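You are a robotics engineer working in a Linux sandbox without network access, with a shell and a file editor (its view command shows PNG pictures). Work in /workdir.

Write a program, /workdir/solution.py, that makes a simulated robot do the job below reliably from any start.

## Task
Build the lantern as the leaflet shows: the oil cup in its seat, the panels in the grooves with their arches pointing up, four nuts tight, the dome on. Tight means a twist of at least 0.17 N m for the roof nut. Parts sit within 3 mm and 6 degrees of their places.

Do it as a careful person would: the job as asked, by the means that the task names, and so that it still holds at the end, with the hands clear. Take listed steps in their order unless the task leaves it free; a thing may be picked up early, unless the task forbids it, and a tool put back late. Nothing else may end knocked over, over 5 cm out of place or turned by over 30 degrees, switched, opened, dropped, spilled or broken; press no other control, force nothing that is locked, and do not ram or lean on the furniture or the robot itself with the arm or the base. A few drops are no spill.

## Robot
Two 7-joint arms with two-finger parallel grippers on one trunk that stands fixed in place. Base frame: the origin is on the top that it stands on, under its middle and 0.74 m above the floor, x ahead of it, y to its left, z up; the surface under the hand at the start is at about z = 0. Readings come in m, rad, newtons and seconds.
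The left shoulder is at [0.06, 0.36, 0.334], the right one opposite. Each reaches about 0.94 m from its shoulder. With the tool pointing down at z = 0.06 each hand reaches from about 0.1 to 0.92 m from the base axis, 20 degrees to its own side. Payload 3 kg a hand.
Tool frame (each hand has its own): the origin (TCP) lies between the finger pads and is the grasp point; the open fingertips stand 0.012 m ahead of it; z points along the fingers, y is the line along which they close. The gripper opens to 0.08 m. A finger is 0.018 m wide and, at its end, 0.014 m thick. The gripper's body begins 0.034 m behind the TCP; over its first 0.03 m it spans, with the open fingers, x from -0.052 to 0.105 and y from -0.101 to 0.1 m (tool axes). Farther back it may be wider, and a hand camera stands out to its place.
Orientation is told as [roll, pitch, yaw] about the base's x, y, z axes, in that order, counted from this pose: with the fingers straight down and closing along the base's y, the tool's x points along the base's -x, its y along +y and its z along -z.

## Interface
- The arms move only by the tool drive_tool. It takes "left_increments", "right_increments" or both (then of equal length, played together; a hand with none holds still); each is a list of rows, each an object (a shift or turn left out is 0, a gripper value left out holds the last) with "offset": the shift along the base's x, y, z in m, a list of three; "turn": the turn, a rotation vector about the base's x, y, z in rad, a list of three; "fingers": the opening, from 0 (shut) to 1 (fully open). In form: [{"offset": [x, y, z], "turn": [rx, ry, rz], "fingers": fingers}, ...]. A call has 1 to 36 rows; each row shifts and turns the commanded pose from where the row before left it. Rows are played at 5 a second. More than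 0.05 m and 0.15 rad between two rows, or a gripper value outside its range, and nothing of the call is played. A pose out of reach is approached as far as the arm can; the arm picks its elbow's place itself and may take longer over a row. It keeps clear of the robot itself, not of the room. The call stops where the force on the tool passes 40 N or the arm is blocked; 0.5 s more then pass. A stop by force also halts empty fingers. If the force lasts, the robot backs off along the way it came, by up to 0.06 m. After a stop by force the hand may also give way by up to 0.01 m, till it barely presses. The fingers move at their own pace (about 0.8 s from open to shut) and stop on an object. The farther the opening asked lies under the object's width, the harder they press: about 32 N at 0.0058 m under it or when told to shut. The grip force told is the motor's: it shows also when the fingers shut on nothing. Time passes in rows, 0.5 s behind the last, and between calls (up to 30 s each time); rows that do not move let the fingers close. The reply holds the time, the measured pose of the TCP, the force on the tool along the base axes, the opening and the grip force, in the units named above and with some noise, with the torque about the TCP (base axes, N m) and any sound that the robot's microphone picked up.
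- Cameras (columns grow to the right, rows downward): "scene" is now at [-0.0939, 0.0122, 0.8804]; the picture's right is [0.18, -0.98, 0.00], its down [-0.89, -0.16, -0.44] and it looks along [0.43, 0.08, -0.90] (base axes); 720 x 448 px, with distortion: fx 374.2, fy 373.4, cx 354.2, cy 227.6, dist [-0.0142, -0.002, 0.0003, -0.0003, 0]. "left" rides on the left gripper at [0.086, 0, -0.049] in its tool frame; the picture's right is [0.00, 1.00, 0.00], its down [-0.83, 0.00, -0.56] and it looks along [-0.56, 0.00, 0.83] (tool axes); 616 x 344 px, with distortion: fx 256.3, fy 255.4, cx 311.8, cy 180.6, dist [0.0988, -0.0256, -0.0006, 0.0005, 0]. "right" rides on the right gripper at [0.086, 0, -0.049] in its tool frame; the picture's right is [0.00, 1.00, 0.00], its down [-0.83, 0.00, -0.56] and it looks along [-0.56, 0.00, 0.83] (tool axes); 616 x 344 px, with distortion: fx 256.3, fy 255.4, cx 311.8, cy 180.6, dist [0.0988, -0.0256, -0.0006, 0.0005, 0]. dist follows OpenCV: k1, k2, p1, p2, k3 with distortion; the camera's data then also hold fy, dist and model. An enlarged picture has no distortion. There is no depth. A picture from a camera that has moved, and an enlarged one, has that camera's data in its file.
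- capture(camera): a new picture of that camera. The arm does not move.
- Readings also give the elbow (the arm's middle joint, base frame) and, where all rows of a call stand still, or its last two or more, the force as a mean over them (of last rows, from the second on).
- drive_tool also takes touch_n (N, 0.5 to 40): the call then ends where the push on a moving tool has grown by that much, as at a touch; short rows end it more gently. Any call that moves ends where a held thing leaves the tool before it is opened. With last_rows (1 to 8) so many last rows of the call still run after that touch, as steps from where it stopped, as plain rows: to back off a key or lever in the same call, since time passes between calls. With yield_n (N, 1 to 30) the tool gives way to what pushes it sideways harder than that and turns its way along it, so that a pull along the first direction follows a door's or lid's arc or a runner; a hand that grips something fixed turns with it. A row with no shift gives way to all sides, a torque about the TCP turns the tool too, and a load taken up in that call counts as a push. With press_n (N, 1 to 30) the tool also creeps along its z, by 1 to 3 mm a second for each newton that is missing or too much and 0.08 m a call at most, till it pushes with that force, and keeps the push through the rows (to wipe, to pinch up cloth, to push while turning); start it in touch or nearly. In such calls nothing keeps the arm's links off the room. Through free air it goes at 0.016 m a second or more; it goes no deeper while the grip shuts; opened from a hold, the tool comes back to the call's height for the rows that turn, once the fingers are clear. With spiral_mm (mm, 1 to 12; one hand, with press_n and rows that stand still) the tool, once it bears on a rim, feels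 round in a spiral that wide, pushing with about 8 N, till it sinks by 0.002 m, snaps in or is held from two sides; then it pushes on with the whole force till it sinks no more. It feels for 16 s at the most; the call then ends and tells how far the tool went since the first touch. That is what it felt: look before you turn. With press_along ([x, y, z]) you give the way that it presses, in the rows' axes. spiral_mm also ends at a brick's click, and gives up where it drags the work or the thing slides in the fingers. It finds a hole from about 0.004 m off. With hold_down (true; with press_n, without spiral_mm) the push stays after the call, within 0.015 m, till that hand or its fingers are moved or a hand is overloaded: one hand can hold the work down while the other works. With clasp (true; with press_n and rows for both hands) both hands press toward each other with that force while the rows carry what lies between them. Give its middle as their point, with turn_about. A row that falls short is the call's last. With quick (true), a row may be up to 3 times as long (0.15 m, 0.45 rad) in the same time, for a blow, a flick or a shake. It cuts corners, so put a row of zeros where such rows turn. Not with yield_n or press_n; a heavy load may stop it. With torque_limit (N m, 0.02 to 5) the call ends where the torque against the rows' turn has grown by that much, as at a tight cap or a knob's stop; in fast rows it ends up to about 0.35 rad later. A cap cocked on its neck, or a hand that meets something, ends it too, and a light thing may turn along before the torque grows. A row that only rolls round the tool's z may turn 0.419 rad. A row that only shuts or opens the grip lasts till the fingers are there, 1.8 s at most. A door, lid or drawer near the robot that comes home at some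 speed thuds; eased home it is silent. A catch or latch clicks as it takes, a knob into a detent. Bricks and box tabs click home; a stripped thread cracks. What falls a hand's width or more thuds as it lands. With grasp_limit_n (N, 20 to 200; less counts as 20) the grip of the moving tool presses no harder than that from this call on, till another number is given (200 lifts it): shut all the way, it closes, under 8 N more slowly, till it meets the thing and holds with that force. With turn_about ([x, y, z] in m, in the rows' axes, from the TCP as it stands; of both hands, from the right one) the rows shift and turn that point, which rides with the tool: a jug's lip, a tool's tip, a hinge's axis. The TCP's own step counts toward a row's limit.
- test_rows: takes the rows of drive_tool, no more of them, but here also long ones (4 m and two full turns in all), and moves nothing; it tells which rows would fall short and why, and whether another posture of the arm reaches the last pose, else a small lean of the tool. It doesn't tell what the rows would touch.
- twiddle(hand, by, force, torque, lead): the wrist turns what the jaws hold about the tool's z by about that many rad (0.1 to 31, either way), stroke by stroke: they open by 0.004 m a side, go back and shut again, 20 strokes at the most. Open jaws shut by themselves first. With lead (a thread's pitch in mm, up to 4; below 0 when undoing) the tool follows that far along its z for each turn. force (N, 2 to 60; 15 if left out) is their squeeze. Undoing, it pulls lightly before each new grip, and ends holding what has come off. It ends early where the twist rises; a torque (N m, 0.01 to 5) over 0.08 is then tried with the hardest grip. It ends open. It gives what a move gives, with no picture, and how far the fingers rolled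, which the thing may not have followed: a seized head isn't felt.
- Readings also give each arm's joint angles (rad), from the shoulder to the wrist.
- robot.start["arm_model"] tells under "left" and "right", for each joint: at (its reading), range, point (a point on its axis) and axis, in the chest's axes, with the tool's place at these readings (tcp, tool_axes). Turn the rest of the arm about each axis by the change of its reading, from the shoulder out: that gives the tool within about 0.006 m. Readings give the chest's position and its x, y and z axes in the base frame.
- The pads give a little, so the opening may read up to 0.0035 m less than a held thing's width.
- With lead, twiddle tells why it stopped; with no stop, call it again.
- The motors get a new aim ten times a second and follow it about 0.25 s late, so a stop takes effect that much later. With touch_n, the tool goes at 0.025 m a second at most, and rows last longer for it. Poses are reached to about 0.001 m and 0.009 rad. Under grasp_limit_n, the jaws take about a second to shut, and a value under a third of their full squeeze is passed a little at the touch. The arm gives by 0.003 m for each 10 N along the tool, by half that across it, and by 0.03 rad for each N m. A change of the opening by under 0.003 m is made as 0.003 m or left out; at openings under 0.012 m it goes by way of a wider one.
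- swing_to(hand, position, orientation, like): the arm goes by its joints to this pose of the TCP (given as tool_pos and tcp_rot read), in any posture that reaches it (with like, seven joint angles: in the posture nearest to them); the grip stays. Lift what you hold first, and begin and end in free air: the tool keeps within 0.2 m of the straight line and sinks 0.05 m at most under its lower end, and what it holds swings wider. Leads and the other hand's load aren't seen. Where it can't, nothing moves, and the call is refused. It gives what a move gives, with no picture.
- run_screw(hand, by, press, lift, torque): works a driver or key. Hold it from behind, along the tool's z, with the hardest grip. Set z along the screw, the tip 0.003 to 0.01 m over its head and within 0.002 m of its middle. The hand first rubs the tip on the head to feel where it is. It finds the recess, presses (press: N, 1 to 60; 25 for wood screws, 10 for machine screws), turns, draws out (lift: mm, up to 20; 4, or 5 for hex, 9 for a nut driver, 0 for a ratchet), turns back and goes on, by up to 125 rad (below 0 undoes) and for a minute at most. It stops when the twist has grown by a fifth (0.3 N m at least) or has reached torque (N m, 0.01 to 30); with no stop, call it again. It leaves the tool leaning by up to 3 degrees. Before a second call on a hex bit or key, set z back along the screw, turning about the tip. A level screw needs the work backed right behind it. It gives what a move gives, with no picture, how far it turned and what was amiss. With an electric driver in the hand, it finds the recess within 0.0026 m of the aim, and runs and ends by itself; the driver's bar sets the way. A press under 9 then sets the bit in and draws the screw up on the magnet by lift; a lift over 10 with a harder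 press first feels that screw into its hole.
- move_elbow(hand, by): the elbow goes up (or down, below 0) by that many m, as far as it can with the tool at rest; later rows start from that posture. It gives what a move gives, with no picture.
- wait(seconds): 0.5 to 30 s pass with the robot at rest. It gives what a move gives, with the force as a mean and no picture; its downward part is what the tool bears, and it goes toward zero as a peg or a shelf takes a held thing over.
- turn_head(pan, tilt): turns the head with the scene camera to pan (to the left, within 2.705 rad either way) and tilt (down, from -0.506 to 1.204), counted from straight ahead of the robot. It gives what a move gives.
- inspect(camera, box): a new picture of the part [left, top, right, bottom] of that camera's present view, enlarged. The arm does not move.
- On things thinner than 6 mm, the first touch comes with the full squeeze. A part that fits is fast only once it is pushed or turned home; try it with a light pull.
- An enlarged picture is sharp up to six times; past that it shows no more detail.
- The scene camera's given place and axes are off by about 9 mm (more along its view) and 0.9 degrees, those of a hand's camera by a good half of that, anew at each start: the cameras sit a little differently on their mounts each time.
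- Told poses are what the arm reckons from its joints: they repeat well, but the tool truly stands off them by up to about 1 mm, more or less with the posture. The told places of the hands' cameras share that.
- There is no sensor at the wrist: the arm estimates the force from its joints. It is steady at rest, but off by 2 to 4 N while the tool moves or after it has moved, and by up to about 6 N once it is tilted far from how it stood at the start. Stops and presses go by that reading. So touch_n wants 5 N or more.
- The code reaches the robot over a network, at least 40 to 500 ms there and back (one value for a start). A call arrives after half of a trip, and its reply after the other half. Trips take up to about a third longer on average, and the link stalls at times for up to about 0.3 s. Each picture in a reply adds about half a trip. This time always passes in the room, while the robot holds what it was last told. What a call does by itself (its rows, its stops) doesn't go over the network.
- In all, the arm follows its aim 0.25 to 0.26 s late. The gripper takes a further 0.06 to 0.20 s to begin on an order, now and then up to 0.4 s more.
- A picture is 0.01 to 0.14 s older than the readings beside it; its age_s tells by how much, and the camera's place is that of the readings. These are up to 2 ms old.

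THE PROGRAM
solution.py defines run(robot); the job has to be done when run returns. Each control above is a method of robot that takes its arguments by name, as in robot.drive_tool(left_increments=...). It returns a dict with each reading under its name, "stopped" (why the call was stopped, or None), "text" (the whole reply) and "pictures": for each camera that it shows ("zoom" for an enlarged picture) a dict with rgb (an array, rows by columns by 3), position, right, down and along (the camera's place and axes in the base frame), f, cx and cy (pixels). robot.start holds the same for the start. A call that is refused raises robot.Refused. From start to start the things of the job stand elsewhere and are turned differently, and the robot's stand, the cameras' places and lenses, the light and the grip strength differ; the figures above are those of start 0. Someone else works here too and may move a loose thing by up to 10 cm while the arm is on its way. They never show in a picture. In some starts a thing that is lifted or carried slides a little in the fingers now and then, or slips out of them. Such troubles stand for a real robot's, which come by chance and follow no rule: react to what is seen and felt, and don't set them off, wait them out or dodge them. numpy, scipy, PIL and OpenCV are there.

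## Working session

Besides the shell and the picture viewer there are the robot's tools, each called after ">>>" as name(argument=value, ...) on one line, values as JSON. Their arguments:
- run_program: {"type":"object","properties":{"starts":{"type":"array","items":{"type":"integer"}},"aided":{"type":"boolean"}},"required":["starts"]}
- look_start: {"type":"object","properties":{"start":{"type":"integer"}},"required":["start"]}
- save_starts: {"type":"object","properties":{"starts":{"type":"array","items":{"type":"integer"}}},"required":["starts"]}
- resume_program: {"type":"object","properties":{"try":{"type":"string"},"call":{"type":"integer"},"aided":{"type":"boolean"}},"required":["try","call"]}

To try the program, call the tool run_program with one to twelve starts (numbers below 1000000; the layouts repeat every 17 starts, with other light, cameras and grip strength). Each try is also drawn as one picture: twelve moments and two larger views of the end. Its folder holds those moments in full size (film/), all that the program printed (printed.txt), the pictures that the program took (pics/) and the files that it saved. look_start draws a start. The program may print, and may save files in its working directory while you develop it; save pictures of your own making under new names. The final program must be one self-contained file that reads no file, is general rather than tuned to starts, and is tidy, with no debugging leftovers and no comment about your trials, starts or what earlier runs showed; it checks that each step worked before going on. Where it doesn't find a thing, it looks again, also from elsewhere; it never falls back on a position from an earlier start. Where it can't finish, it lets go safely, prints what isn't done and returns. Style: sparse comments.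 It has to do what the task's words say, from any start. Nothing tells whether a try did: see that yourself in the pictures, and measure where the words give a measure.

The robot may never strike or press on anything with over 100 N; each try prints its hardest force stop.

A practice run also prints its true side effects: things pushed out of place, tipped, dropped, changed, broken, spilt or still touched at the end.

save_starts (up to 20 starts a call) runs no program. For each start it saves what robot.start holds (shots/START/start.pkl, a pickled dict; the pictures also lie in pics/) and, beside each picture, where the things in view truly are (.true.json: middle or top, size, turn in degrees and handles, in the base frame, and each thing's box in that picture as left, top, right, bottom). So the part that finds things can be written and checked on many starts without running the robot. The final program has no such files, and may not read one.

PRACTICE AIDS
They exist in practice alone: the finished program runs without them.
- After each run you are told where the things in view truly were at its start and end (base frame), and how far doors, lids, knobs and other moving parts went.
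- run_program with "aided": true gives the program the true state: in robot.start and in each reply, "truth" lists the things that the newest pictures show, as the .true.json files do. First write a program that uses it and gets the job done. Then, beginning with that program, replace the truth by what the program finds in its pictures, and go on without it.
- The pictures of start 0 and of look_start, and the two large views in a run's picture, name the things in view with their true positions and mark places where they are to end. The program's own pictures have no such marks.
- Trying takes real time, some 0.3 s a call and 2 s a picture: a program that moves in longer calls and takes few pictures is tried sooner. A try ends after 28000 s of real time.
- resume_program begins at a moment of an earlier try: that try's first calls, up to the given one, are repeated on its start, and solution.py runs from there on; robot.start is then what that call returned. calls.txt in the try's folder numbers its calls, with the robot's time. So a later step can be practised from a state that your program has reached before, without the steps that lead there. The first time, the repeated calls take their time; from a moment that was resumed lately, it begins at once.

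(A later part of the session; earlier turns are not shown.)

```bash
cd /workdir; cat dev/debug.py dev/bench.py dev/lib.py dev/ed.py; cat resume.sh sum.sh lg.sh v.sh slips.py show.py
```

```text
# ---- development hooks
import pickle as _pk, time as _time, traceback as _tb, builtins as _bi
np.set_printoptions(precision=2,suppress=True,linewidth=170)
_L={'n':0,'calls':0,'views':[],'cell':None,'quiet':0}
_KIND={'lantern base':'base','oil cup':'cup','lantern roof':'roof','lantern dome':'dome','roof nut':'nut','grooved post':'post','pierced panel':'panel','post rack':'post rack','panel rack':'panel rack'}
_MID={'base':9,'cup':13,'roof':9,'dome':39,'nut':16.7,'post':57.5,'panel':45.5,'post rack':8.5,'panel rack':11}
_f=open('log.txt','w'); _v=open('verbose.txt','w')
def _log(*a):
    c=_L['cell']; _bi.print('[%d %.0fs]'%(_L['calls'],c.readings['t'] if c else 0),*a,file=_f,flush=True)
def print(*a):
    _log('##',*a)
    if any(w in str(a[0]) for w in ('not fin','not done','not t','not s')): _bi.print('[%d]'%_L['calls'],*a)
_call=Cell.call
def call(self,name,**k):
    _L['cell']=self
    try: r=_call(self,name,**k)
    except Trouble:
        _log('REFUSED',name,{a:np.round(b,3).tolist() if a in('position','orientation','like') else b for a,b in k.items()},[a.joints for a in self.arms]); raise
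    _L['calls']+=1
    if name!='inspect':
        kk={a:(('%d rows sum %s %s %s'%(len(b),np.sum([x.get('offset',[0,0,0]) for x in b],0)*1000,np.sum([x.get('turn',[0,0,0]) for x in b],0)/DEG,[x['fingers'] for x in b if 'fingers' in x])) if 'increments' in a else (np.round(b,3).tolist() if isinstance(b,list) else b)) for a,b in k.items()}
        _bi.print('[%d]'%_L['calls'],name,kk,'\n   ',r['text'].replace('\n',' | '),file=_v,flush=True)
    if r.get('stopped') and 'as much as was asked' not in r['stopped']: _log('STOP',name,r['stopped'])
    if r.get('heard'): _log('HEARD',name,r['heard'])
    if name=='inspect': _L['pic']=r['pictures']['zoom']; _L['truth']=r.get('truth',[])
    return r
Cell.call=call
def _state(c):
    return [(t.kind,t.pose,getattr(t.holder,'kind',getattr(t.holder,'name',None))) for t in c.known()]
_look=Arm.look
def look(self,*a,**k):
    v=_look(self,*a,**k); v.id=_L['calls']; v.truth=_L['truth']; v.fits=[]
    p=dict(_L['pic']); p['rgb']=cv2.imencode('.png',p['rgb'])[1]
    _pk.dump(dict(id=v.id,pic=p,mount=self.mount,wood=self.wood,tool=self.pose,opening=self.opening,truth=v.truth,state=_state(self.cell),arm=self.name),_L['out']); _L['out'].flush()
    return v
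Arm.look=look
def _err(t,truth):
    c=apply(t.pose,np.array([0,0,_MID[t.kind]*MM])); L=[u for u in truth if _KIND.get(u['name'])==t.kind]
    if not L: return ''
    u=min(L,key=lambda u:norm(c-u['centre'])); per={'base':90,'roof':90,'post':360,'panel':180,'post rack':180,'panel rack':180}.get(t.kind)
    y=(heading(t.pose[:3,0])/DEG-u['yaw']+per/2)%per-per/2 if per else 0
    return 'err %s %.1f tilt %.1f/%s'%(((c-u['centre'])/MM).round(1),y,np.arccos(np.clip(t.pose[2,2],-1,1))/DEG,u['tilt'])
_fit=View.fit
def fit(self,thing,axes,spread,others=(),whole=True):
    b=thing.pose; s=_fit(self,thing,axes,spread,others,whole)
    if not _L['quiet']:
        w,r=gap(b,thing.pose); held=thing.holder in _L['cell'].arms
        _log('  fit v%d'%self.id,thing.kind+'*'*held,'%.2f'%s,'mv',(w/MM).round(1),(r/DEG).round(1),_err(thing,self.truth))
        _pk.dump(dict(fit=self.id,kind=thing.kind,dots=self.project(self.contour(thing.family() if whole else [thing],[o for o in others if o not in (thing.family() if whole else [thing])])[0])),_L['out'])
    return s
View.fit=fit
_ident=View.identify
def identify(self,*a):
    _L['quiet']=1; r=_ident(self,*a); _L['quiet']=0
    s=' '.join('%s %.2f'%(f[1].kind,f[3]) for f in sorted(self.found,key=lambda f:-f[0])[:4])
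    if r: b=r[0].pose; r[0].move(r[1]); s+=' at %s '%r[1][:3,3]+_err(r[0],self.truth); r[0].move(b)
    _log('  identify v%d'%self.id,s); return r
View.identify=identify
def _wrap(cls,name,show=None):
    f=getattr(cls,name)
    def g(self,*a,**k):
        if not show: _log(name,*[getattr(x,'kind',getattr(x,'name','')) for x in a])
        t=_time.process_time(); r=f(self,*a,**k)
        if show: _log(name,show(self,a,r),'cpu %.1f'%(_time.process_time()-t))
        return r
    setattr(cls,name,g)
for n in('approach','take','insert','set_down','release','recover','make_room','clear_round','stand_up','lay_down','screw','prepare','drag','seek'): _wrap(Job,n)
_wrap(Job,'choose',lambda s,a,r:(a[0].kind,round(float(r.cost),2))+((r.arm.name,r.posture.round(2),'pinch %d tilt %.0f'%(a[1].index(r.pinch),tilt_of(a[0].pose@r.grasp)/DEG)) if r.arm else ()))
def _pose(t,P): 
    b=t.pose; t.move(P); s='%s tilt %.0f '%((apply(P,np.array([0,0,_MID[t.kind]*MM]))/MM).round(0),np.arccos(np.clip(P[2,2],-1,1))/DEG)+_err(t,_L.get('truth',[])); t.move(b); return s
_wrap(Search,'merit',lambda s,a,r:'%.2f '%r[0]+_pose(s.thing,r[1]))
_wrap(Search,'candidates',lambda s,a,r:(a[0].round(3),[v.id for v in s.views]))
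_wrap(Cell,'map_room',lambda s,a,r:(round(s.far,3),round(s.left,3),round(s.right,3),[(t.pose[:2,3].round(3),round(heading(t.pose[:3,0])/DEG)) for t in s.leaflet]))
_wrap(Arm,'calibrate',lambda s,a,r:np.r_[s.mount[:3,3],gap(SAME,s.mount)[1]]*1000)
_PINCHES=[None,ANYHOW,RING]+[p for d in(MOUNTING,MOVING) for L in d.values() for p in L]
def _everything(job): return job.cell.arms+[job.base]+job.racks+job.parts
def _save(job):
    c=job.cell; E=_everything(job); ix=lambda t:None if t is None else E.index(t)
    d=dict(things=[(ix(t.holder),t.place.tolist()) for t in E[2:]],listed=[ix(t) for t in c.things],missing=[ix(t) for t in c.missing],
           unsure=[ix(t) for t in job.unsure],holds=[(_PINCHES.index(a.pinch),a.width,a.patience) for a in c.arms],arms=[(a.mount.tolist(),np.array(a.wood).tolist(),a.eye.tolist()) for a in c.arms],fix=[(p.tolist(),[float(x) for x in b]) for p,b in c.fixtures],
           edges=[float(x) for x in(c.far,c.left,c.right)],leaflet=[t.pose.tolist() for t in c.leaflet],model=c.readings['arm_model'],
           lens=[{k:(np.array(v).tolist() if k!='rgb' else v.shape) for k,v in a.lens.items() if k in('rgb','f','cx','cy','position','right','down','along')} for a in c.arms])
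    _bi.print(_L['calls'],repr(d),file=open('states.txt','a'))
def _load(robot,d,calls):
    st=dict(robot.start); st['arm_model']=d['model']; st['pictures']={n:dict(l,rgb=np.zeros(l['rgb'])) for n,l in zip(('left','right'),d['lens'])}
    class P:
        start=st
        def __getattr__(s,n): return getattr(robot,n)
    job=Job(P()); c=job.cell; E=_everything(job); _L['calls']=calls; _L['cell']=c
    for t,(h,p) in zip(E[2:],d['things']): t.attach(None if h is None else E[h],np.array(p))
    c.things=[E[k] for k in d['listed']]; c.missing=[E[k] for k in d['missing']]
    for a,(m,w,e) in zip(c.arms,d['arms']): a.mount,a.wood,a.eye=np.array(m),np.array(w),np.array(e)
    job.unsure={E[k] for k in d.get('unsure',[])}
    for a,(p,w,n) in zip(c.arms,d.get('holds',[])): a.pinch,a.width,a.patience=_PINCHES[p],w,n
    c.fixtures=[(np.array(p),tuple(b)) for p,b in d['fix']]; c.far,c.left,c.right=d['edges']; c.leaflet=[Thing('leaflet',np.array(p)) for p in d['leaflet']]
    return job
def _saving(name):
    f=getattr(Job,name)
    def g(self,*a,**k):
        _save(self); return f(self,*a,**k)
    setattr(Job,name,g)
for n in('mount','prepare','site_base','recover'): _saving(n)
_run=run
def run(robot):
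    _L['out']=open('views.pkl','wb')
    try: _run(robot)
    except Exception: _bi.print(_tb.format_exc())
    _log('END cpu',_time.process_time()); _L['out'].close()
import os; os.environ['OMP_NUM_THREADS']=os.environ['OPENBLAS_NUM_THREADS']='1'
exec(open('/workdir/dev/lib.py').read())
import re; cv2.setNumThreads(1)
MID={'base':9,'cup':13,'roof':9,'dome':39,'nut':16.7,'post':57.5,'panel':45.5}
def cases(run):
    V=load_views(run); kind=None; out=[]
    lay=eval(open(run+'/states.txt').readline().split(' ',1)[1]) if os.path.exists(run+'/states.txt') else None
    for l in open(run+'/log.txt'):
        m=re.search(r'\] seek (\w+)',l)
        if m: kind=m[1]
        m=re.search(r'candidates \(array\(\[(.*?)\]\), \[(.*?)\]',l)
        if m and m[2]:
            ids=eval('[%s]'%m[2]); st=V[ids[0]]['state']; known=[Thing(k,p) for k,p,h in st]
            T=[t for i in ids for t in V[i]['truth'] if KIND.get(t['name'])==kind and all(norm(apply(u.pose,np.array([0,0,MID[kind]*MM]))-t['centre'])>.012 for u in known if u.kind==kind)]
            spot=np.array(eval('[%s]'%m[1])); T=min(T,key=lambda t:norm(t['centre']-spot)) if T else None
            out.append(dict(run=run,kind=kind,spot=spot,ids=ids,E=[V[i] for i in ids],known=known,truth=T,fix=[(np.array(p),b) for p,b in lay['fix']],leaflet=[Thing('leaflet',np.array(p)) for p in lay['leaflet']]))
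    return out
def err(c,P):
    t=c['truth']; ce=apply(P,np.array([0,0,MID[c['kind']]*MM])); ti=np.arccos(np.clip(P[2,2],-1,1))/DEG
    if t is None: return 'no truth at %s'%(ce*1000).round(),False
    e=(ce-t['centre'])/MM; return 'err %s tilt %.0f/%d z %.0f'%(e.round(1),ti,t['tilt'],t['centre'][2]*1000),norm(e)<5 and abs(ti-t['tilt'])<9
def setup(c):
    views=[view_of(e) for e in c['E']]; part=Thing(c['kind']); boxes=c['fix']+[b for t in c['known'] for b in t.boxes()]
    return views,part,c['known']+c['leaflet'],boxes
import glob,pickle,sys,time
for f in sorted(glob.glob('/workdir/src/*.py')): exec(compile(open(f).read(),f,'exec'))
np.set_printoptions(precision=2,suppress=True,linewidth=170)
def paint(v,P,k=2,col=(255,0,0),im=None,gamma=.75):
    if im is None: im=cv2.resize((255*(v.rgb/255)**gamma).astype(np.uint8),None,fx=k,fy=k,interpolation=cv2.INTER_CUBIC)
    for u in v.project(P):
        if np.all(np.abs(u)<5000): cv2.circle(im,tuple(((u+.5)*k*16-8).astype(int)),12,col,-1,cv2.LINE_AA,4)
    return im
def sheet(ims,cols,f='/workdir/v/a.png'):
    h=max(i.shape[0] for i in ims); w=max(i.shape[1] for i in ims)
    ims=[np.pad(i,((0,h-i.shape[0]),(0,w-i.shape[1]),(0,0))) for i in ims]; ims+=[ims[0]*0]*(-len(ims)%cols)
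    cv2.imwrite(f,np.vstack([np.hstack(ims[i:i+cols]) for i in range(0,len(ims),cols)])[...,::-1])
def six(M): return np.r_[M[:3,3],Rotation.from_matrix(M[:3,:3]).as_rotvec()]
def M6(x): return shift(*x[:3])@spin(*x[3:])
def tool_of(pic): 
    T=np.eye(4); T[:3,3],T[:3,:3]=pic['pose']; return T
KIND={'lantern base':'base','oil cup':'cup','lantern roof':'roof','lantern dome':'dome','roof nut':'nut','grooved post':'post','pierced panel':'panel','post rack':'post rack','panel rack':'panel rack'}
def true_things(truth):
    out=[]; by={}
    for t in truth: by.setdefault(t['name'],[]).append(t)
    for n,L in by.items():
        k=KIND.get(n)
        if k in('post','panel'):
            if len(L)==4: out.append(Thing(k+' rack',shift(*np.mean([t['centre'] for t in L],0)[:2])@spin(z=L[0]['yaw']*DEG)))
        elif k and 'rack' not in k:
            for t in L:
                T=shift(*t['centre'][:2])@spin(z=t['yaw']*DEG)
                out.append(Thing(k,T@shift(-.0167,0,.0132)@spin(y=93*DEG) if k=='nut' else T))
    return out
def all_truth(V):
    out=[]
    for pic in V.values():
        for t in pic['truth']:
            if not any(u['name']==t['name'] and norm(np.subtract(u['centre'],t['centre']))<.01 for u in out): out.append(t)
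    return out
def finger_mount(pic):
    T=tool_of(pic); mount=SAME
    for it in range(3):
        v=View(pic,mount); P,W=v.dots(apply(T,np.vstack([PAD_EDGES,PAD_EDGES*[1,-1,1]])),500)
        mv,sup=v.align(P,W,frame(T[:3,3],v.pose[:3,:3].T),np.array([.01,.01,.018,.03,.03,.03])/(1+it)); mount=mount@inv(v.pose)@inv(mv)@v.pose
    return mount
def wood_of(v):
    g=np.stack(np.meshgrid(np.arange(.2,.5,.005),np.arange(-.4,.45,.005),0),-1).reshape(-1,3); u=v.project(g); u=u[v.shows(u)].astype(int)
    return np.median(v.tints()[u[:,1],u[:,0]],0)
def load_views(run):
    f=open(run+'/views.pkl','rb'); V={}
    while 1:
        try: e=pickle.load(f)
        except Exception: break
        if 'id' in e: V[e['id']]=e
    return V
def view_of(e):
    p=dict(e['pic']); p['rgb']=cv2.imdecode(p['rgb'],1); v=View(p,e['mount']); v.wood=e['wood']
    v.fingers=[Thing('finger', e['tool'] @ side @ shift(y=e['opening'] / 2)) for side in turns(2)]; return v
def sub(f,a,b,n=1):
    s=open(f).read(); assert a in s,(f,a); open(f,'w').write(s.replace(a,b) if n==0 else s.replace(a,b,n))
def between(f,a,b,new):
    s=open(f).read(); i=s.index(a); j=s.index(b,i) if b else len(s); open(f,'w').write(s[:i]+new+s[j:])
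A,B,C,D,E,F,G=['/workdir/src/'+n+'.py' for n in 'a_math b_shapes c_vision d_arm e_cell f_job g_job'.split()]
#!/bin/sh
# resume.sh runs/X call [body.py] : solution that goes on from a saved state
cd /workdir
python3 - "$@" > /tmp/res.py <<'P'
import sys
L=[l for l in open(sys.argv[1]+'/states.txt') if l.split()[0]==sys.argv[2]]
print('\n_STATE='+L[0].split(' ',1)[1])
print('def _body(job):\n    job.build()')
if len(sys.argv)>3: print(open(sys.argv[3]).read())
print('''def _run(robot):
    job=_load(robot,_STATE,%s)
    try: _body(job)
    except Trouble as t: print('not finished:',t)'''%sys.argv[2])
P
./mk.sh /tmp/res.py
#!/bin/sh
# sum.sh runs... : what was unusual
for r in "$@"; do echo "== $r"; python3 - $r <<'Q'
import sys,re
out=[];tw=0;last=None
for l in open(sys.argv[1]+'/log.txt'):
    m=re.match(r'\[(\d+) \d+s\] (.*)',l)
    if not m: continue
    n,t=m[1],m[2].replace('## ','')
    if t.startswith('twiddle'):
        tw+=1
        if 'None' not in t: out.append('T%d'%tw+('' if 'twist' in t else t)); tw=0
    elif ' left [' in t:
        k=t.split()[0]; z=float(t.split('[')[1].split(']')[0].split()[2])
        if (k=='nut' and not 5<z<7) or (k!='nut' and abs(z)>1.5): out.append('%s:%s %.1f'%(n,k,z))
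    elif t.startswith('site cost '): out.append(t[:14])
    elif t.startswith(('seek','drag','lay_down','clear_round','trouble','HEARD','REFUSED','END')) or (t.startswith('STOP') and 'twist' not in t and 'left the tool' not in t) or ('##' in l and 'not ' in t):
        t=t.replace('; the commanded pose is now the measured one','').replace('trouble: ','!')[:(16 if t.startswith('REF') else 90)]
        if t!=last: out.append(n+':'+t.strip())
        last=t
    elif t.startswith('approach'): last=None
print(' | '.join(out))
Q
done
#!/bin/sh
# lg.sh run from to : log lines
awk -v a=$2 -v b=$3 '{n=substr($1,2)+0} n>=a&&n<=b' $1/log.txt | sed 's/np.float64//g; s/array//g; s/ cpu [0-9.]*//; s/  */ /g; s/^\[\([0-9]*\) [0-9]*s\]/\1/' | cut -c1-${4:-150}
#!/bin/sh
# v.sh run from to : compact replies
python3 - "$@" <<'P'
import sys,re
r,a,b=sys.argv[1],int(sys.argv[2]),int(sys.argv[3]); L=open(r+'/verbose.txt').read().split('\n')
for h,t in zip(L[::2],L[1::2]):
    n=int(h[1:h.index(']')])
    if a<=n<=b:
        arm='left' if 'left' in h else 'right'; o='right' if arm=='left' else 'left'
        parts=[p for p in t.strip().split(' | ') if not p.startswith((o+'_','chest','head','t:')) and 'elbow:' not in p and not p.startswith('truth')]
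        print(h[:230]); print('    ',' | '.join(parts).replace(arm+'_','')[:900])
P
import sys,re
for r in sys.argv[1:]:
    L=open(r+'/verbose.txt').read().split('\n'); H,T=L[::2],L[1::2]; log=open(r+'/log.txt').read().split('\n')
    for k,(h,t) in enumerate(zip(H,T)):
        if 'left the tool' in t:
            n=int(h[1:h.index(']')]); arm='left' if 'left' in h else 'right'
            g=lambda t,key: re.search(arm+'_'+key+r': (\[.*?\]|\S+)',t)[1]
            kind=[l for l in log if re.match(r'\[(\d+) \d+s\] take',l) and int(l[1:l.index(' ')])<n][-1].split()
            print(r[5:],n,kind[3],'fetched@'+kind[0][1:],h.split()[1],'prev',g(T[k-1],'tool_pos'),g(T[k-1],'opening'),g(T[k-1],'grasp_force'),'now',g(t,'tool_pos'),g(t,'opening'),g(t,'grasp_force'),'thud' in t)
import sys,pickle,cv2,numpy as np
run=sys.argv[1]; ids=[int(a) for a in sys.argv[3:]]; cols=int(sys.argv[2]); f=open(run+'/views.pkl','rb'); ims={}; k=3/cols if cols<3 else 1
C=[(255,0,0),(0,255,0),(0,255,255),(255,0,255)]; n={}
while 1:
    try: e=pickle.load(f)
    except Exception: break
    if e.get('id') in ids:
        im=cv2.imdecode(e['pic']['rgb'],1); im=cv2.resize((255*(im/255)**.85).astype(np.uint8),None,fx=k,fy=k,interpolation=cv2.INTER_CUBIC); cv2.putText(im,str(e['id']),(3,14),0,.5,(255,255,0)); ims[e['id']]=im; n[e['id']]=0
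    if e.get('fit') in ims:
        for u in e['dots']: cv2.circle(ims[e['fit']],tuple(((u+.5)*k*16-8).astype(int)),11,C[n[e['fit']]%4],-1,cv2.LINE_AA,4)
        n[e['fit']]+=1
L=[ims[i] for i in ids if i in ims]; L+=[L[0]*0]*(-len(L)%cols)
cv2.imwrite('v/a.png',np.vstack([np.hstack(L[i:i+cols]) for i in range(0,len(L),cols)])[...,::-1])
```

```bash
cd /workdir; cat dev/kin.py; ls runs/032_start1 | head -30; ./sum.sh runs/032_start1 runs/032_start3 runs/032_start4 runs/032_start5 | cut -c1-220 | head -150
```

```text
# kinematic harness: python3 dev/kin.py [-v] seeds   (seed<17: real layout; else a shuffled one)
import os; os.environ['OMP_NUM_THREADS']=os.environ['OPENBLAS_NUM_THREADS']='1'
exec(open('/workdir/dev/lib.py').read())
import builtins,traceback
S=pickle.load(open('/workdir/dev/layouts.pkl','rb')); VERB='-v' in sys.argv; OUT=[]
def print(*a):
    s=' '.join(('%.2f'%x if isinstance(x,float) else str(x)) for x in a)
    if VERB: builtins.print('   ',s)
    if s.startswith(('trouble','not ','the ','site cost','!')) and s not in OUT[-2:]: OUT.append(s)
class Fake:
    class Refused(Exception): pass
    def __init__(s,n): s.start=pickle.load(open('/workdir/shots/%d/start.pkl'%n,'rb')); s.n=0
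    def put(s,arm,j,op=None):
        T=arm.chain.tool(j); r={arm.name+'_joint angles':j.tolist(),arm.name+'_tool_pos':T[:3,3].tolist(),arm.name+'_tcp_rot':Rotation.from_matrix((T@FINGERS_DOWN)[:3,:3]).as_euler('xyz').tolist(),'stopped':None}
        if op is not None: r[arm.name+'_opening']=op
        s.n+=1; return r
    def swing_to(s,hand,position,orientation,like): return s.put(s.job.cell.arms[hand=='right'],np.array(like))
    def twiddle(s,**k): return {'stopped':'twist'}
    def drive_tool(s,left_increments=None,right_increments=None,**k):
        c=s.job.cell; arm=c.arms[left_increments is None]; T=arm.pose; j=arm.joints; op=arm.opening
        for row in left_increments or right_increments:
            if norm(row.get('offset',[0]))>.05 or norm(row.get('turn',[0]))>.419: raise s.Refused('long row')
            R=spin(*row.get('turn',[0,0,0])); T=T.copy(); T[:3,:3]=R[:3,:3]@T[:3,:3]; T[:3,3]+=row.get('offset',[0,0,0])
            if 'fingers' in row: op=max(row['fingers']*.08,s.width if row['fingers']==0 else 0)
            j=arm.chain.solve(j[None],T[None],12)[0][0]
            b=hand_balls(op); sp=placed(arm.chain.tool(j),b); d=(np.minimum(distance(sp,c.boxes([s.target])),sp[:,2])-b[:,3])
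            col=(distance(sp,c.columns)-b[:,3]).min(); a=arm.room(j,c.boxes(),c.other(arm).joints).min()
            if d[8:].min()<-.001 or d[:8].min()<-.004 or a<0 or col<0: print('!clash %s %s hand %.0f finger %.0f arm %.0f col %.0f'%(s.target.kind,sys._getframe(4).f_code.co_name,d[8:].min()/MM,d[:8].min()/MM,a/MM,col/MM))
        return s.put(arm,j,op)
Arm.look=lambda s,*a,**k:None
for n in('locate','measure_held','sight','verify'): setattr(Job,n,lambda s,*a:None)
Job.refine=lambda s,*a:1; Job.find_grooves=lambda s,*a:False
turn_right_way=lambda *a:False
def _seek(s,p): s.cell.missing.remove(p); p.move(shift(*p.pose[:2,3])@grounded(p.kind,p.pose)); s.rest(p)
Job.seek=_seek
def wrap(name,pre):
    f=getattr(Job,name)
    def g(s,*a,**k): pre(s,*a); return f(s,*a,**k)
    setattr(Job,name,g)
def _ap(s,t,plan):
    r=s.cell.robot; r.target=t; r.width=plan.pinch.width or .025
    print('approach',t.kind,plan.arm.name,plan.cost,'tilt %.0f'%(tilt_of(t.pose@plan.grasp)/DEG),t.pose[:3,3])
    if plan.cost>(3.5 if upright(t) else 5.5): print('!dear',t.kind,plan.cost)
    if plan.pinch is ANYHOW: print('!anyhow')
wrap('approach',_ap); wrap('drag',lambda s,p,w:print('!drag',(w[:2]*100).round()))
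wrap('set_down',lambda s,a,t,seats,*r:(t.kind!='nut' or upright(t) or seats[0][0][2,2]<.5) and print('!moved',t.kind,t.pose[:2,3]))
_tr=Arm.travel
def travel(s,goal):
    try: _tr(s,goal)
    except Trouble:
        pickle.dump((s.name,s.joints,goal,[(t.kind,t.place) for t in s.load],s.opening,s.cell.boxes(),s.cell.other(s).joints),open('/tmp/way%d.pkl'%(time.time()%1e5),'wb')); raise
Arm.travel=travel
def make(seed):
    global RANDOM; RANDOM=np.random.default_rng(seed)
    n=seed%17; d=S[n]; r=Fake(n); job=r.job=Job(r); c=job.cell; E=c.arms+[job.base]+job.racks+job.parts
    for t,(h,p) in zip(E[2:],d['things']): t.attach(None if h is None else E[h],np.array(p))
    c.things=[E[k] for k in d['listed']]; c.far,c.left,c.right=d['edges']; c.leaflet=[Thing('leaflet',np.array(p)) for p in d['leaflet']]
    c.fixtures=[(np.array(p),tuple(b)) for p,b in d['fix']]; c.fixtures[2:4]=[(shift(-0.01), (0.06, 0.05, 0.05, 0, 0.9)), (SAME, (0.07, 0.07, 0.07, 0, 0.03))]
    for a in c.arms: c.readings.update(r.put(a,REST,.08))
    rg=np.random.default_rng(seed)
    if seed>=17:
        for t in c.things*2:
            b=t.pose
            for _ in range(50):
                w=rg.normal(size=2); w*=rg.uniform(0,.07)/norm(w); t.move(shift(*w)@shift(*b[:2,3])@spin(z=rg.uniform(-3,3)*(.05 if t.load else 1))@shift(*-b[:2,3])@b)
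                P=placed(t.pose,filling(t))
                if distance(P,c.boxes(t.family())).min()>.035 and distance(P,c.columns).min()>.03 and .14<t.pose[0,3]<.6: break
            else: t.move(b)
    return job,rg
def go(seed):
    job,rg=make(seed); t=time.time(); OUT.clear()
    try: job.make_ready(); job.build(); job.leave()
    except Trouble as e: print('not finished:',e)
    except Exception: builtins.print(traceback.format_exc())
    builtins.print(seed,'OK' if all(map(job.settled,job.parts)) else 'FAIL','%ds'%(time.time()-t),job.cell.robot.n,' | '.join(OUT)[:700],flush=True)
if __name__=='__main__' and 'kin.py' in sys.argv[0]:
    import multiprocessing as mp
    seeds=[k for a in sys.argv[1:] if a!='-v' for k in (range(*map(int,a.split(':'))) if ':' in a else [int(a)])]
    with mp.Pool(2) as p: p.map(go,seeds,1)
calls.txt
film
film.png
log.txt
pics
printed.txt
solution.py
states.txt
verbose.txt
views.pkl
== runs/032_start1
site cost inf | 50:!stopped in row 2 (left hand): the held thing left the tool | 52:seek roof | site cost inf | 80:!stopped in row 4 (left hand): the held thing left the tool | 82:seek roof | site cost inf | 101:lay_down
== runs/032_start3
site cost 2.29 | 42:lay_down nut | 79:REFUSED swing_to | 93:!the nut stands off the place that was planned for | 108:!stopped in row 2 (left hand): the held thing left the tool | 110:seek nut | 194:post 11.0 | 239:!the r
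== runs/032_start4
site cost 2.28 | 28:lay_down nut | 91:lay_down nut | 137:lay_down nut | T6 | T5 | T7 | 599:STOP drive_tool stopped in row 3 (right hand): it sank and bears again, or is held from tw | T5 | 652:END cpu 69.79353099
== runs/032_start5
site cost 2.35 | 43:lay_down nut | 86:lay_down nut | 264:post -3.1 | 367:!the panel is not seen in its place | 368:seek panel | 384:lay_down panel | 384:clear_round panel | 384:!no hand can bring the panel to its place |
```

```bash
cd /workdir; python3 slips.py runs/02[3-5]* runs/03* 2>&1 | cut -c1-200; for r in runs/032_start1 runs/032_start3; do grep -n "merit\|candidates\|seek" $r/log.txt | head -60 | cut -c1-150; done
```

```text
Traceback (most recent call last):
  File "/workdir/slips.py", line 8, in <module>
    kind=[l for l in log if re.match(r'\[(\d+) \d+s\] take',l) and int(l[1:l.index(' ')])<n][-1].split()
         ~~~~~~~~~~~~~~~~~~~~~~~~~~~~~~~~~~~~~~~~~~~~~~~~~~~~~~~~~~~~~~~~~~~~~~~~~~~~~~~~~~~^^^^
IndexError: list index out of range
66:[52 108s] seek roof
67:[71 144s] candidates (array([ 0.3 , -0.04,  0.01]), [66, 68, 71]) cpu 5.1
68:[71 144s] merit 0.75 [299. -42.   8.] tilt 0 err [-1.7 -0.8 -1.2] 0.1 tilt 0.3/0 cpu 0.1
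69:[71 144s] merit 0.76 [299. -42.   8.] tilt 0 err [-1.7 -0.8 -1.2] 0.1 tilt 0.2/0 cpu 0.1
70:[71 144s] merit 0.75 [299. -42.   8.] tilt 0 err [-1.7 -0.9 -1.2] 0.1 tilt 0.2/0 cpu 0.1
71:[71 144s] merit 0.76 [299. -42.   8.] tilt 0 err [-1.7 -0.8 -1.2] 0.1 tilt 0.2/0 cpu 0.1
72:[71 144s] merit 0.75 [299. -42.   8.] tilt 0 err [-1.7 -0.8 -1.2] 0.1 tilt 0.2/0 cpu 0.1
73:[71 144s] merit 0.75 [299. -42.   8.] tilt 0 err [-1.7 -0.9 -1.2] 0.1 tilt 0.3/0 cpu 0.1
74:[71 144s] merit 0.75 [299. -42.   8.] tilt 0 err [-1.7 -0.9 -1.2] 0.0 tilt 0.3/0 cpu 0.1
75:[71 144s] merit 0.76 [299. -42.   8.] tilt 0 err [-1.7 -0.8 -1.2] 0.1 tilt 0.2/0 cpu 0.1
136:[82 192s] seek roof
137:[101 229s] candidates (array([ 0.3 , -0.04,  0.01]), [96, 98, 101]) cpu 8.2
138:[101 229s] merit 0.76 [299. -42.   8.] tilt 0 err [-1.6 -1.4 -1.4] 0.0 tilt 0.2/0 cpu 0.3
139:[101 229s] merit 0.76 [299. -42.   8.] tilt 0 err [-1.6 -1.3 -1.4] -0.0 tilt 0.2/0 cpu 0.2
140:[101 229s] merit 0.76 [299. -42.   8.] tilt 0 err [-1.6 -1.4 -1.3] 0.0 tilt 0.2/0 cpu 0.2
141:[101 229s] merit 0.76 [299. -42.   8.] tilt 0 err [-1.6 -1.4 -1.3] 0.0 tilt 0.2/0 cpu 0.2
142:[101 229s] merit 0.76 [299. -42.   8.] tilt 0 err [-1.6 -1.3 -1.3] -0.0 tilt 0.3/0 cpu 0.3
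143:[101 229s] merit 0.76 [299. -42.   8.] tilt 0 err [-1.5 -1.3 -1.4] 0.0 tilt 0.3/0 cpu 0.2
144:[101 229s] merit 0.76 [299. -42.   8.] tilt 0 err [-1.5 -1.3 -1.4] -0.0 tilt 0.2/0 cpu 0.2
145:[101 229s] merit 0.76 [299. -42.   8.] tilt 0 err [-1.6 -1.4 -1.3] 0.0 tilt 0.2/0 cpu 0.2
209:[146 342s] seek nut
210:[165 378s] candidates (array([ 0.46, -0.11,  0.01]), [160, 163, 165]) cpu 12.2
211:[165 378s] merit 0.62 [ 465. -103.   19.] tilt 8 err [ 4.9 -0.2  6.9] 0.0 tilt 8.3/93 cpu 0.1
212:[165 378s] merit 0.57 [ 467. -102.   17.] tilt 7 err [6.7 1.3 5.4] 0.0 tilt 6.6/93 cpu 0.1
213:[165 378s] merit 0.58 [ 466. -102.   18.] tilt 7 err [6.2 0.8 5.5] 0.0 tilt 7.1/93 cpu 0.1
214:[165 378s] merit 0.64 [ 464. -103.   19.] tilt 15 err [ 4.1 -0.   6.9] 0.0 tilt 14.5/93 cpu 0.1
215:[165 378s] merit 0.62 [ 465. -103.   19.] tilt 10 err [ 4.7 -0.1  6.7] 0.0 tilt 10.4/93 cpu 0.1
216:[165 378s] merit 0.62 [ 464. -103.   18.] tilt 17 err [ 4.2 -0.2  6.5] 0.0 tilt 16.9/93 cpu 0.1
217:[165 378s] merit 0.61 [ 463. -102.   18.] tilt 36 err [3.4 1.1 6.5] 0.0 tilt 36.0/93 cpu 0.1
218:[165 378s] merit 0.61 [ 464. -102.   18.] tilt 30 err [4.4 1.2 5.6] 0.0 tilt 30.3/93 cpu 0.1
232:[178 417s] seek nut
233:[198 454s] candidates (array([0.25, 0.19, 0.01]), [193, 195, 198]) cpu 9.2
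234:[198 454s] merit 0.59 [245. 192.  18.] tilt 10 err [-4.4  2.7  6.4] 0.0 tilt 10.4/90 cpu 0.1
235:[198 454s] merit 0.60 [245. 192.  18.] tilt 12 err [-4.3  2.7  6.1] 0.0 tilt 11.7/90 cpu 0.1
236:[198 454s] merit 0.57 [244. 191.  19.] tilt 8 err [-5.2  2.2  6.5] 0.0 tilt 7.8/90 cpu 0.1
237:[198 454s] merit 0.59 [245. 192.  18.] tilt 11 err [-4.4  2.7  5.9] 0.0 tilt 10.9/90 cpu 0.1
238:[198 454s] merit 0.60 [245. 192.  18.] tilt 11 err [-4.3  2.8  5.8] 0.0 tilt 10.9/90 cpu 0.1
239:[198 454s] merit 0.59 [244. 192.  18.] tilt 8 err [-5.2  2.6  6.4] 0.0 tilt 7.6/90 cpu 0.1
240:[198 454s] merit 0.61 [245. 192.  18.] tilt 13 err [-4.2  2.8  6.3] 0.0 tilt 13.0/90 cpu 0.1
241:[198 454s] merit 0.60 [245. 192.  18.] tilt 13 err [-4.3  2.7  6.1] 0.0 tilt 12.7/90 cpu 0.1
251:[202 474s] seek nut
252:[222 512s] candidates (array([0.24, 0.19, 0.01]), [217, 219, 222]) cpu 8.7
253:[222 512s] merit 0.58 [243. 191.  19.] tilt 17 err [-5.5  2.   6.5] 0.0 tilt 16.7/90 cpu 0.1
254:[222 512s] merit 0.58 [243. 191.  18.] tilt 19 err [-5.6  2.   6.4] 0.0 tilt 18.7/90 cpu 0.1
255:[222 512s] merit 0.57 [243. 191.  18.] tilt 20 err [-5.5  2.   6.4] 0.0 tilt 20.0/90 cpu 0.1
256:[222 512s] merit 0.58 [243. 191.  18.] tilt 19 err [-5.5  2.1  6.4] 0.0 tilt 19.2/90 cpu 0.1
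257:[222 512s] merit 0.57 [244. 192.  19.] tilt 16 err [-5.1  2.8  6.6] 0.0 tilt 16.4/90 cpu 0.1
258:[222 512s] merit 0.58 [244. 191.  18.] tilt 8 err [-5.2  1.6  5.9] 0.0 tilt 7.5/90 cpu 0.1
259:[222 512s] merit 0.60 [243. 192.  19.] tilt 14 err [-5.6  2.5  7. ] 0.0 tilt 14.5/90 cpu 0.1
260:[222 512s] merit 0.58 [244. 190.  18.] tilt 14 err [-5.3  0.9  5.9] 0.0 tilt 13.9/90 cpu 0.1
270:[226 532s] seek nut
271:[246 568s] candidates (array([0.24, 0.19, 0.01]), [241, 243, 246]) cpu 9.2
272:[246 568s] merit 0.63 [243. 191.  19.] tilt 9 err [-5.9  2.4  7.2] 0.0 tilt 8.9/90 cpu 0.1
273:[246 568s] merit 0.61 [243. 192.  19.] tilt 9 err [-6.1  2.5  7. ] 0.0 tilt 9.3/90 cpu 0.1
274:[246 568s] merit 0.61 [244. 193.  19.] tilt 14 err [-4.9  4.   7. ] 0.0 tilt 13.9/90 cpu 0.1
275:[246 568s] merit 0.64 [243. 191.  19.] tilt 13 err [-5.8  1.5  7.1] 0.0 tilt 13.1/90 cpu 0.1
276:[246 568s] merit 0.64 [243. 191.  19.] tilt 12 err [-5.8  1.7  7.1] 0.0 tilt 12.5/90 cpu 0.1
277:[246 568s] merit 0.61 [243. 192.  19.] tilt 7 err [-6.   3.3  6.6] 0.0 tilt 7.0/90 cpu 0.1
278:[246 568s] merit 0.63 [243. 191.  19.] tilt 14 err [-5.8  1.6  6.5] 0.0 tilt 14.2/90 cpu 0.1
279:[246 568s] merit 0.56 [242. 192.  18.] tilt 11 err [-6.8  3.   6. ] 0.0 tilt 10.8/90 cpu 0.1
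90:[110 162s] seek nut
91:[128 191s] candidates (array([ 0.38, -0.27,  0.01]), [124, 126, 128]) cpu 8.7
92:[128 191s] merit 0.63 [ 384. -269.   17.] tilt 24 err [ 0.4 -0.5  6.2] 0.0 tilt 24.4/123 cpu 0.1
93:[128 191s] merit 0.62 [ 384. -269.   17.] tilt 24 err [ 0.4 -0.5  6.1] 0.0 tilt 24.4/123 cpu 0.1
94:[128 191s] merit 0.62 [ 384. -270.   17.] tilt 25 err [ 0.2 -0.5  6.3] 0.0 tilt 24.6/123 cpu 0.1
95:[128 191s] merit 0.63 [ 384. -270.   17.] tilt 25 err [ 0.  -0.7  5.9] 0.0 tilt 25.4/123 cpu 0.1
96:[128 191s] merit 0.64 [ 386. -270.   18.] tilt 11 err [ 1.7 -0.5  7.3] 0.0 tilt 11.2/123 cpu 0.1
97:[128 191s] merit 0.62 [ 386. -270.   18.] tilt 11 err [ 1.7 -0.5  6.8] 0.0 tilt 10.7/123 cpu 0.1
98:[128 191s] merit 0.62 [ 384. -270.   17.] tilt 25 err [ 0.2 -0.5  5.9] 0.0 tilt 25.0/123 cpu 0.1
99:[128 191s] merit 0.62 [ 384. -270.   17.] tilt 24 err [ 0.3 -0.5  6.3] 0.0 tilt 24.5/123 cpu 0.1
380:[563 1128s] seek nut
381:[580 1155s] candidates (array([ 0.39, -0.27,  0.01]), [576, 578, 580]) cpu 8.1
382:[580 1155s] merit 0.64 [ 386. -270.   18.] tilt 12 err [ 2.  -0.6  7.2] 0.0 tilt 11.5/123 cpu 0.1
383:[580 1155s] merit 0.65 [ 386. -270.   18.] tilt 11 err [ 1.8 -0.6  7.4] 0.0 tilt 11.5/123 cpu 0.1
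384:[580 1155s] merit 0.64 [ 386. -270.   18.] tilt 9 err [ 1.8 -0.8  6.6] 0.0 tilt 9.0/123 cpu 0.1
385:[580 1155s] merit 0.65 [ 386. -269.   18.] tilt 10 err [ 1.9 -0.5  7.2] 0.0 tilt 9.7/123 cpu 0.1
386:[580 1155s] merit 0.63 [ 387. -270.   18.] tilt 4 err [ 3.  -0.7  7.1] 0.0 tilt 4.0/123 cpu 0.1
387:[580 1155s] merit 0.67 [ 387. -270.   18.] tilt 8 err [ 3.3 -1.3  7.2] 0.0 tilt 8.2/123 cpu 0.1
388:[580 1155s] merit 0.65 [ 387. -270.   18.] tilt 2 err [ 3.1 -0.6  7.4] 0.0 tilt 2.0/123 cpu 0.1
389:[580 1155s] merit 0.66 [ 387. -270.   18.] tilt 8 err [ 3.3 -1.3  7.3] 0.0 tilt 7.5/123 cpu 0.1
396:[585 1171s] seek nut
397:[603 1201s] candidates (array([ 0.39, -0.27,  0.01]), [599, 601, 603]) cpu 8.3
398:[603 1201s] merit 0.64 [ 386. -269.   18.] tilt 11 err [ 1.9 -0.3  7.3] 0.0 tilt 11.4/123 cpu 0.1
399:[603 1201s] merit 0.64 [ 386. -269.   18.] tilt 12 err [ 1.8 -0.3  7.4] 0.0 tilt 11.9/123 cpu 0.1
400:[603 1201s] merit 0.65 [ 386. -269.   19.] tilt 12 err [ 1.8 -0.3  7.5] 0.0 tilt 11.6/123 cpu 0.1
401:[603 1201s] merit 0.63 [ 386. -270.   17.] tilt 8 err [ 2.3 -1.3  6.4] 0.0 tilt 8.4/123 cpu 0.1
402:[603 1201s] merit 0.63 [ 386. -269.   18.] tilt 11 err [ 1.9 -0.5  6.6] 0.0 tilt 11.2/123 cpu 0.1
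403:[603 1201s] merit 0.64 [ 386. -269.   19.] tilt 12 err [ 1.8 -0.3  7.5] 0.0 tilt 11.8/123 cpu 0.1
404:[603 1201s] merit 0.62 [ 384. -271.   17.] tilt 14 err [ 0.2 -1.7  6. ] 0.0 tilt 13.6/123 cpu 0.1
405:[603 1201s] merit 0.63 [ 386. -269.   18.] tilt 12 err [ 1.9 -0.3  7.5] 0.0 tilt 11.7/123 cpu 0.1
489:[723 1416s] seek nut
490:[740 1444s] candidates (array([ 0.3 , -0.07,  0.01]), [736, 738, 740]) cpu 11.1
491:[740 1444s] merit 0.42 [349. -60. 125.] tilt 2 err [-0.4 -1.6 -0.1] 0.0 tilt 1.7/0 cpu 0.1
492:[740 1444s] merit 0.44 [349. -60. 125.] tilt 2 err [-0.4 -1.6 -0.1] 0.0 tilt 1.6/0 cpu 0.1
493:[740 1444s] merit 0.44 [349. -60. 125.] tilt 2 err [-0.5 -1.7 -0.1] 0.0 tilt 1.7/0 cpu 0.1
494:[740 1444s] merit 0.44 [349. -60. 125.] tilt 2 err [-0.4 -1.6 -0.1] 0.0 tilt 1.7/0 cpu 0.1
495:[740 1444s] merit 0.35 [346. -61. 116.] tilt 25 err [-2.5 -3.4 -9.2] 0.0 tilt 24.6/0 cpu 0.1
496:[740 1444s] merit 0.35 [346. -62. 116.] tilt 23 err [-2.8 -3.6 -9.3] 0.0 tilt 23.4/0 cpu 0.1
497:[740 1444s] merit 0.34 [345. -62. 116.] tilt 19 err [-3.8 -3.9 -9.2] 0.0 tilt 19.2/0 cpu 0.1
498:[740 1444s] merit 0.34 [345. -62. 116.] tilt 19 err [-3.8 -3.7 -9.2] 0.0 tilt 19.2/0 cpu 0.1
499:[747 1469s] candidates (array([ 0.31, -0.14,  0.01]), [743, 745, 747]) cpu 10.8
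500:[747 1469s] merit 0.44 [281. -71.  39.] tilt 33 err [ 12.1 -27.9 -86.9] 0.0 tilt 32.9/0 cpu 0.1
501:[747 1469s] merit 0.45 [281. -71.  39.] tilt 32 err [ 12.1 -27.9 -86.9] 0.0 tilt 32.1/0 cpu 0.1
502:[747 1469s] merit 0.44 [281. -71.  39.] tilt 32 err [ 11.9 -27.9 -87.1] 0.0 tilt 31.8/0 cpu 0.1
503:[747 1469s] merit 0.43 [281. -70.  39.] tilt 34 err [ 11.6 -27.  -87.3] 0.0 tilt 34.0/0 cpu 0.1
504:[747 1469s] merit 0.45 [281. -68.  35.] tilt 53 err [ 12.3 -24.9 -90.9] 0.0 tilt 53.3/0 cpu 0.1
505:[747 1469s] merit 0.37 [280. -70.  42.] tilt 41 err [ 10.7 -26.7 -84.3] 0.0 tilt 41.4/0 cpu 0.1
506:[747 1469s] merit 0.45 [281. -68.  35.] tilt 53 err [ 12.3 -24.6 -90.9] 0.0 tilt 52.7/0 cpu 0.1
507:[747 1469s] merit 0.40 [282. -68.  35.] tilt 51 err [ 12.6 -25.5 -91.3] 0.0 tilt 50.8/0 cpu 0.1
508:[754 1494s] candidates (array([ 0.3 , -0.16,  0.01]), [750, 752, 754]) cpu 13.4
509:[754 1494s] merit 0.45 [304. -59.  43.] tilt 17 err [ 35.4 -16.4 -82.8] 0.0 tilt 16.5/0 cpu 0.1
510:[754 1494s] merit 0.43 [304. -59.  45.] tilt 22 err [ 35.3 -16.2 -81.5] 0.0 tilt 22.4/0 cpu 0.1
511:[754 1494s] merit 0.46 [304. -59.  42.] tilt 19 err [ 35.4 -15.9 -83.6] 0.0 tilt 18.7/0 cpu 0.1
512:[754 1494s] merit 0.44 [304. -59.  44.] tilt 21 err [ 35.3 -16.  -81.9] 0.0 tilt 21.0/0 cpu 0.1
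513:[754 1494s] merit 0.49 [305. -59.  43.] tilt 16 err [ 35.5 -15.8 -83.3] 0.0 tilt 16.1/0 cpu 0.1
514:[754 1494s] merit 0.45 [293. -57.  22.] tilt 32 err [  24.1  -14.  -104.2] 0.0 tilt 32.0/0 cpu 0.1
515:[754 1494s] merit 0.45 [307. -60.  44.] tilt 17 err [-41.9  -2.3 -81.1] 0.0 tilt 16.9/0 cpu 0.1
516:[754 1494s] merit 0.45 [306. -58.  42.] tilt 29 err [ 36.8 -14.8 -84.4] 0.0 tilt 28.6/0 cpu 0.1
517:[762 1525s] candidates (array([0.28, 0.04, 0.12]), [757, 759, 762]) cpu 10.6
518:[762 1525s] merit -0.14 [284.  45. 124.] tilt 2 err [-24.1  15.6   4.1] 0.0 tilt 2.1/123 cpu 0.1
```

```bash
cd /workdir; sed -i "s/s\\\\\] take'/s\\\\\] (take|fetch)'/" slips.py; for r in runs/02[3-5]* runs/03*; do python3 slips.py $r 2>/dev/null | cut -c1-200; done
```

```text
023_start21 34 nut fetched@23 drive_tool prev [0.2298, -0.0923, 0.0387] 0.0243 37.6 now [0.2301, -0.0922, 0.1532] 0.0 28.7 True
023_start21 73 nut fetched@61 swing_to prev [0.4907, 0.1192, 0.1518] 0.0252 0.0 now [0.4903, 0.1195, 0.1515] 0.0 26.5 True
023_start21 285 cup fetched@275 drive_tool prev [0.4038, -0.2071, 0.025] 0.0387 37.2 now [0.404, -0.207, 0.0448] 0.0261 0.0 False
025_start0 55 nut fetched@43 swing_to prev [0.2317, -0.1098, 0.1237] 0.0244 32.1 now [0.2748, -0.0851, 0.2157] 0.0 22.8 True
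025_start0 135 nut fetched@123 swing_to prev [0.2383, 0.0102, 0.0896] 0.0241 32.0 now [0.2411, 0.0157, 0.0901] 0.0 22.8 False
025_start0 522 nut fetched@509 drive_tool prev [0.2651, 0.021, 0.0398] 0.0096 31.9 now [0.2649, 0.02, 0.0738] 0.0 24.9 False
025_start14 31 base fetched@21 drive_tool prev [0.1821, -0.1808, 0.0271] 0.0298 38.7 now [0.1822, -0.1808, 0.0416] 0.0 30.2 False
025_start14 48 base fetched@38 drive_tool prev [0.1824, -0.1787, 0.027] 0.0298 38.8 now [0.182, -0.1792, 0.0428] 0.0 27.8 False
025_start14 64 base fetched@55 drive_tool prev [0.1805, -0.1775, 0.0268] 0.0298 38.6 now [0.18, -0.1782, 0.0468] 0.0 21.2 False
025_start3 142 nut fetched@132 drive_tool prev [0.3794, -0.223, 0.0375] 0.024 43.3 now [0.3797, -0.2236, 0.0883] 0.0 33.6 False
025_start3 212 cup fetched@195 drive_tool prev [0.3128, 0.0057, 0.0517] 0.0394 0.1 now [0.3129, 0.0068, 0.0514] 0.0 33.1 False
025_start4 339 panel fetched@329 swing_to prev [0.5531, 0.2637, 0.2242] 0.0019 33.1 now [0.3713, 0.193, 0.2388] 0.0 25.6 True
025_start8 33 base fetched@23 drive_tool prev [0.3537, 0.0103, 0.0261] 0.0303 26.2 now [0.3532, 0.0105, 0.0425] 0.0 20.3 False
032_start1 50 roof fetched@42 drive_tool prev [0.3004, -0.0396, 0.0993] 0.0534 23.6 now [0.3, -0.0399, 0.0491] 0.0382 0.1 False
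032_start1 80 roof fetched@75 drive_tool prev [0.2996, -0.0404, 0.0228] 0.0538 24.1 now [0.2992, -0.0405, 0.0389] 0.0082 0.0 False
032_start1 176 nut fetched@170 drive_tool prev [0.2727, 0.1705, 0.0379] 0.0246 24.2 now [0.2728, 0.1705, 0.0885] 0.0 17.1 False
032_start1 360 nut fetched@350 swing_to prev [0.4203, 0.0403, 0.0477] 0.0265 23.8 now [0.4199, 0.0399, 0.068] 0.0 19.2 False
032_start3 108 nut fetched@99 drive_tool prev [0.3806, -0.2598, 0.0903] 0.0243 43.1 now [0.3816, -0.2593, 0.0507] 0.0 29.0 False
032_start3 814 nut fetched@808 drive_tool prev [0.3466, -0.0578, 0.1441] 0.0246 42.9 now [0.3472, -0.0593, 0.1961] 0.0 33.3 True
```

```bash
cd /workdir; python3 show.py runs/032_start1 3 160 163 165 193 195 198; cp v/a.png v/b.png
```

```text
(no output)
```

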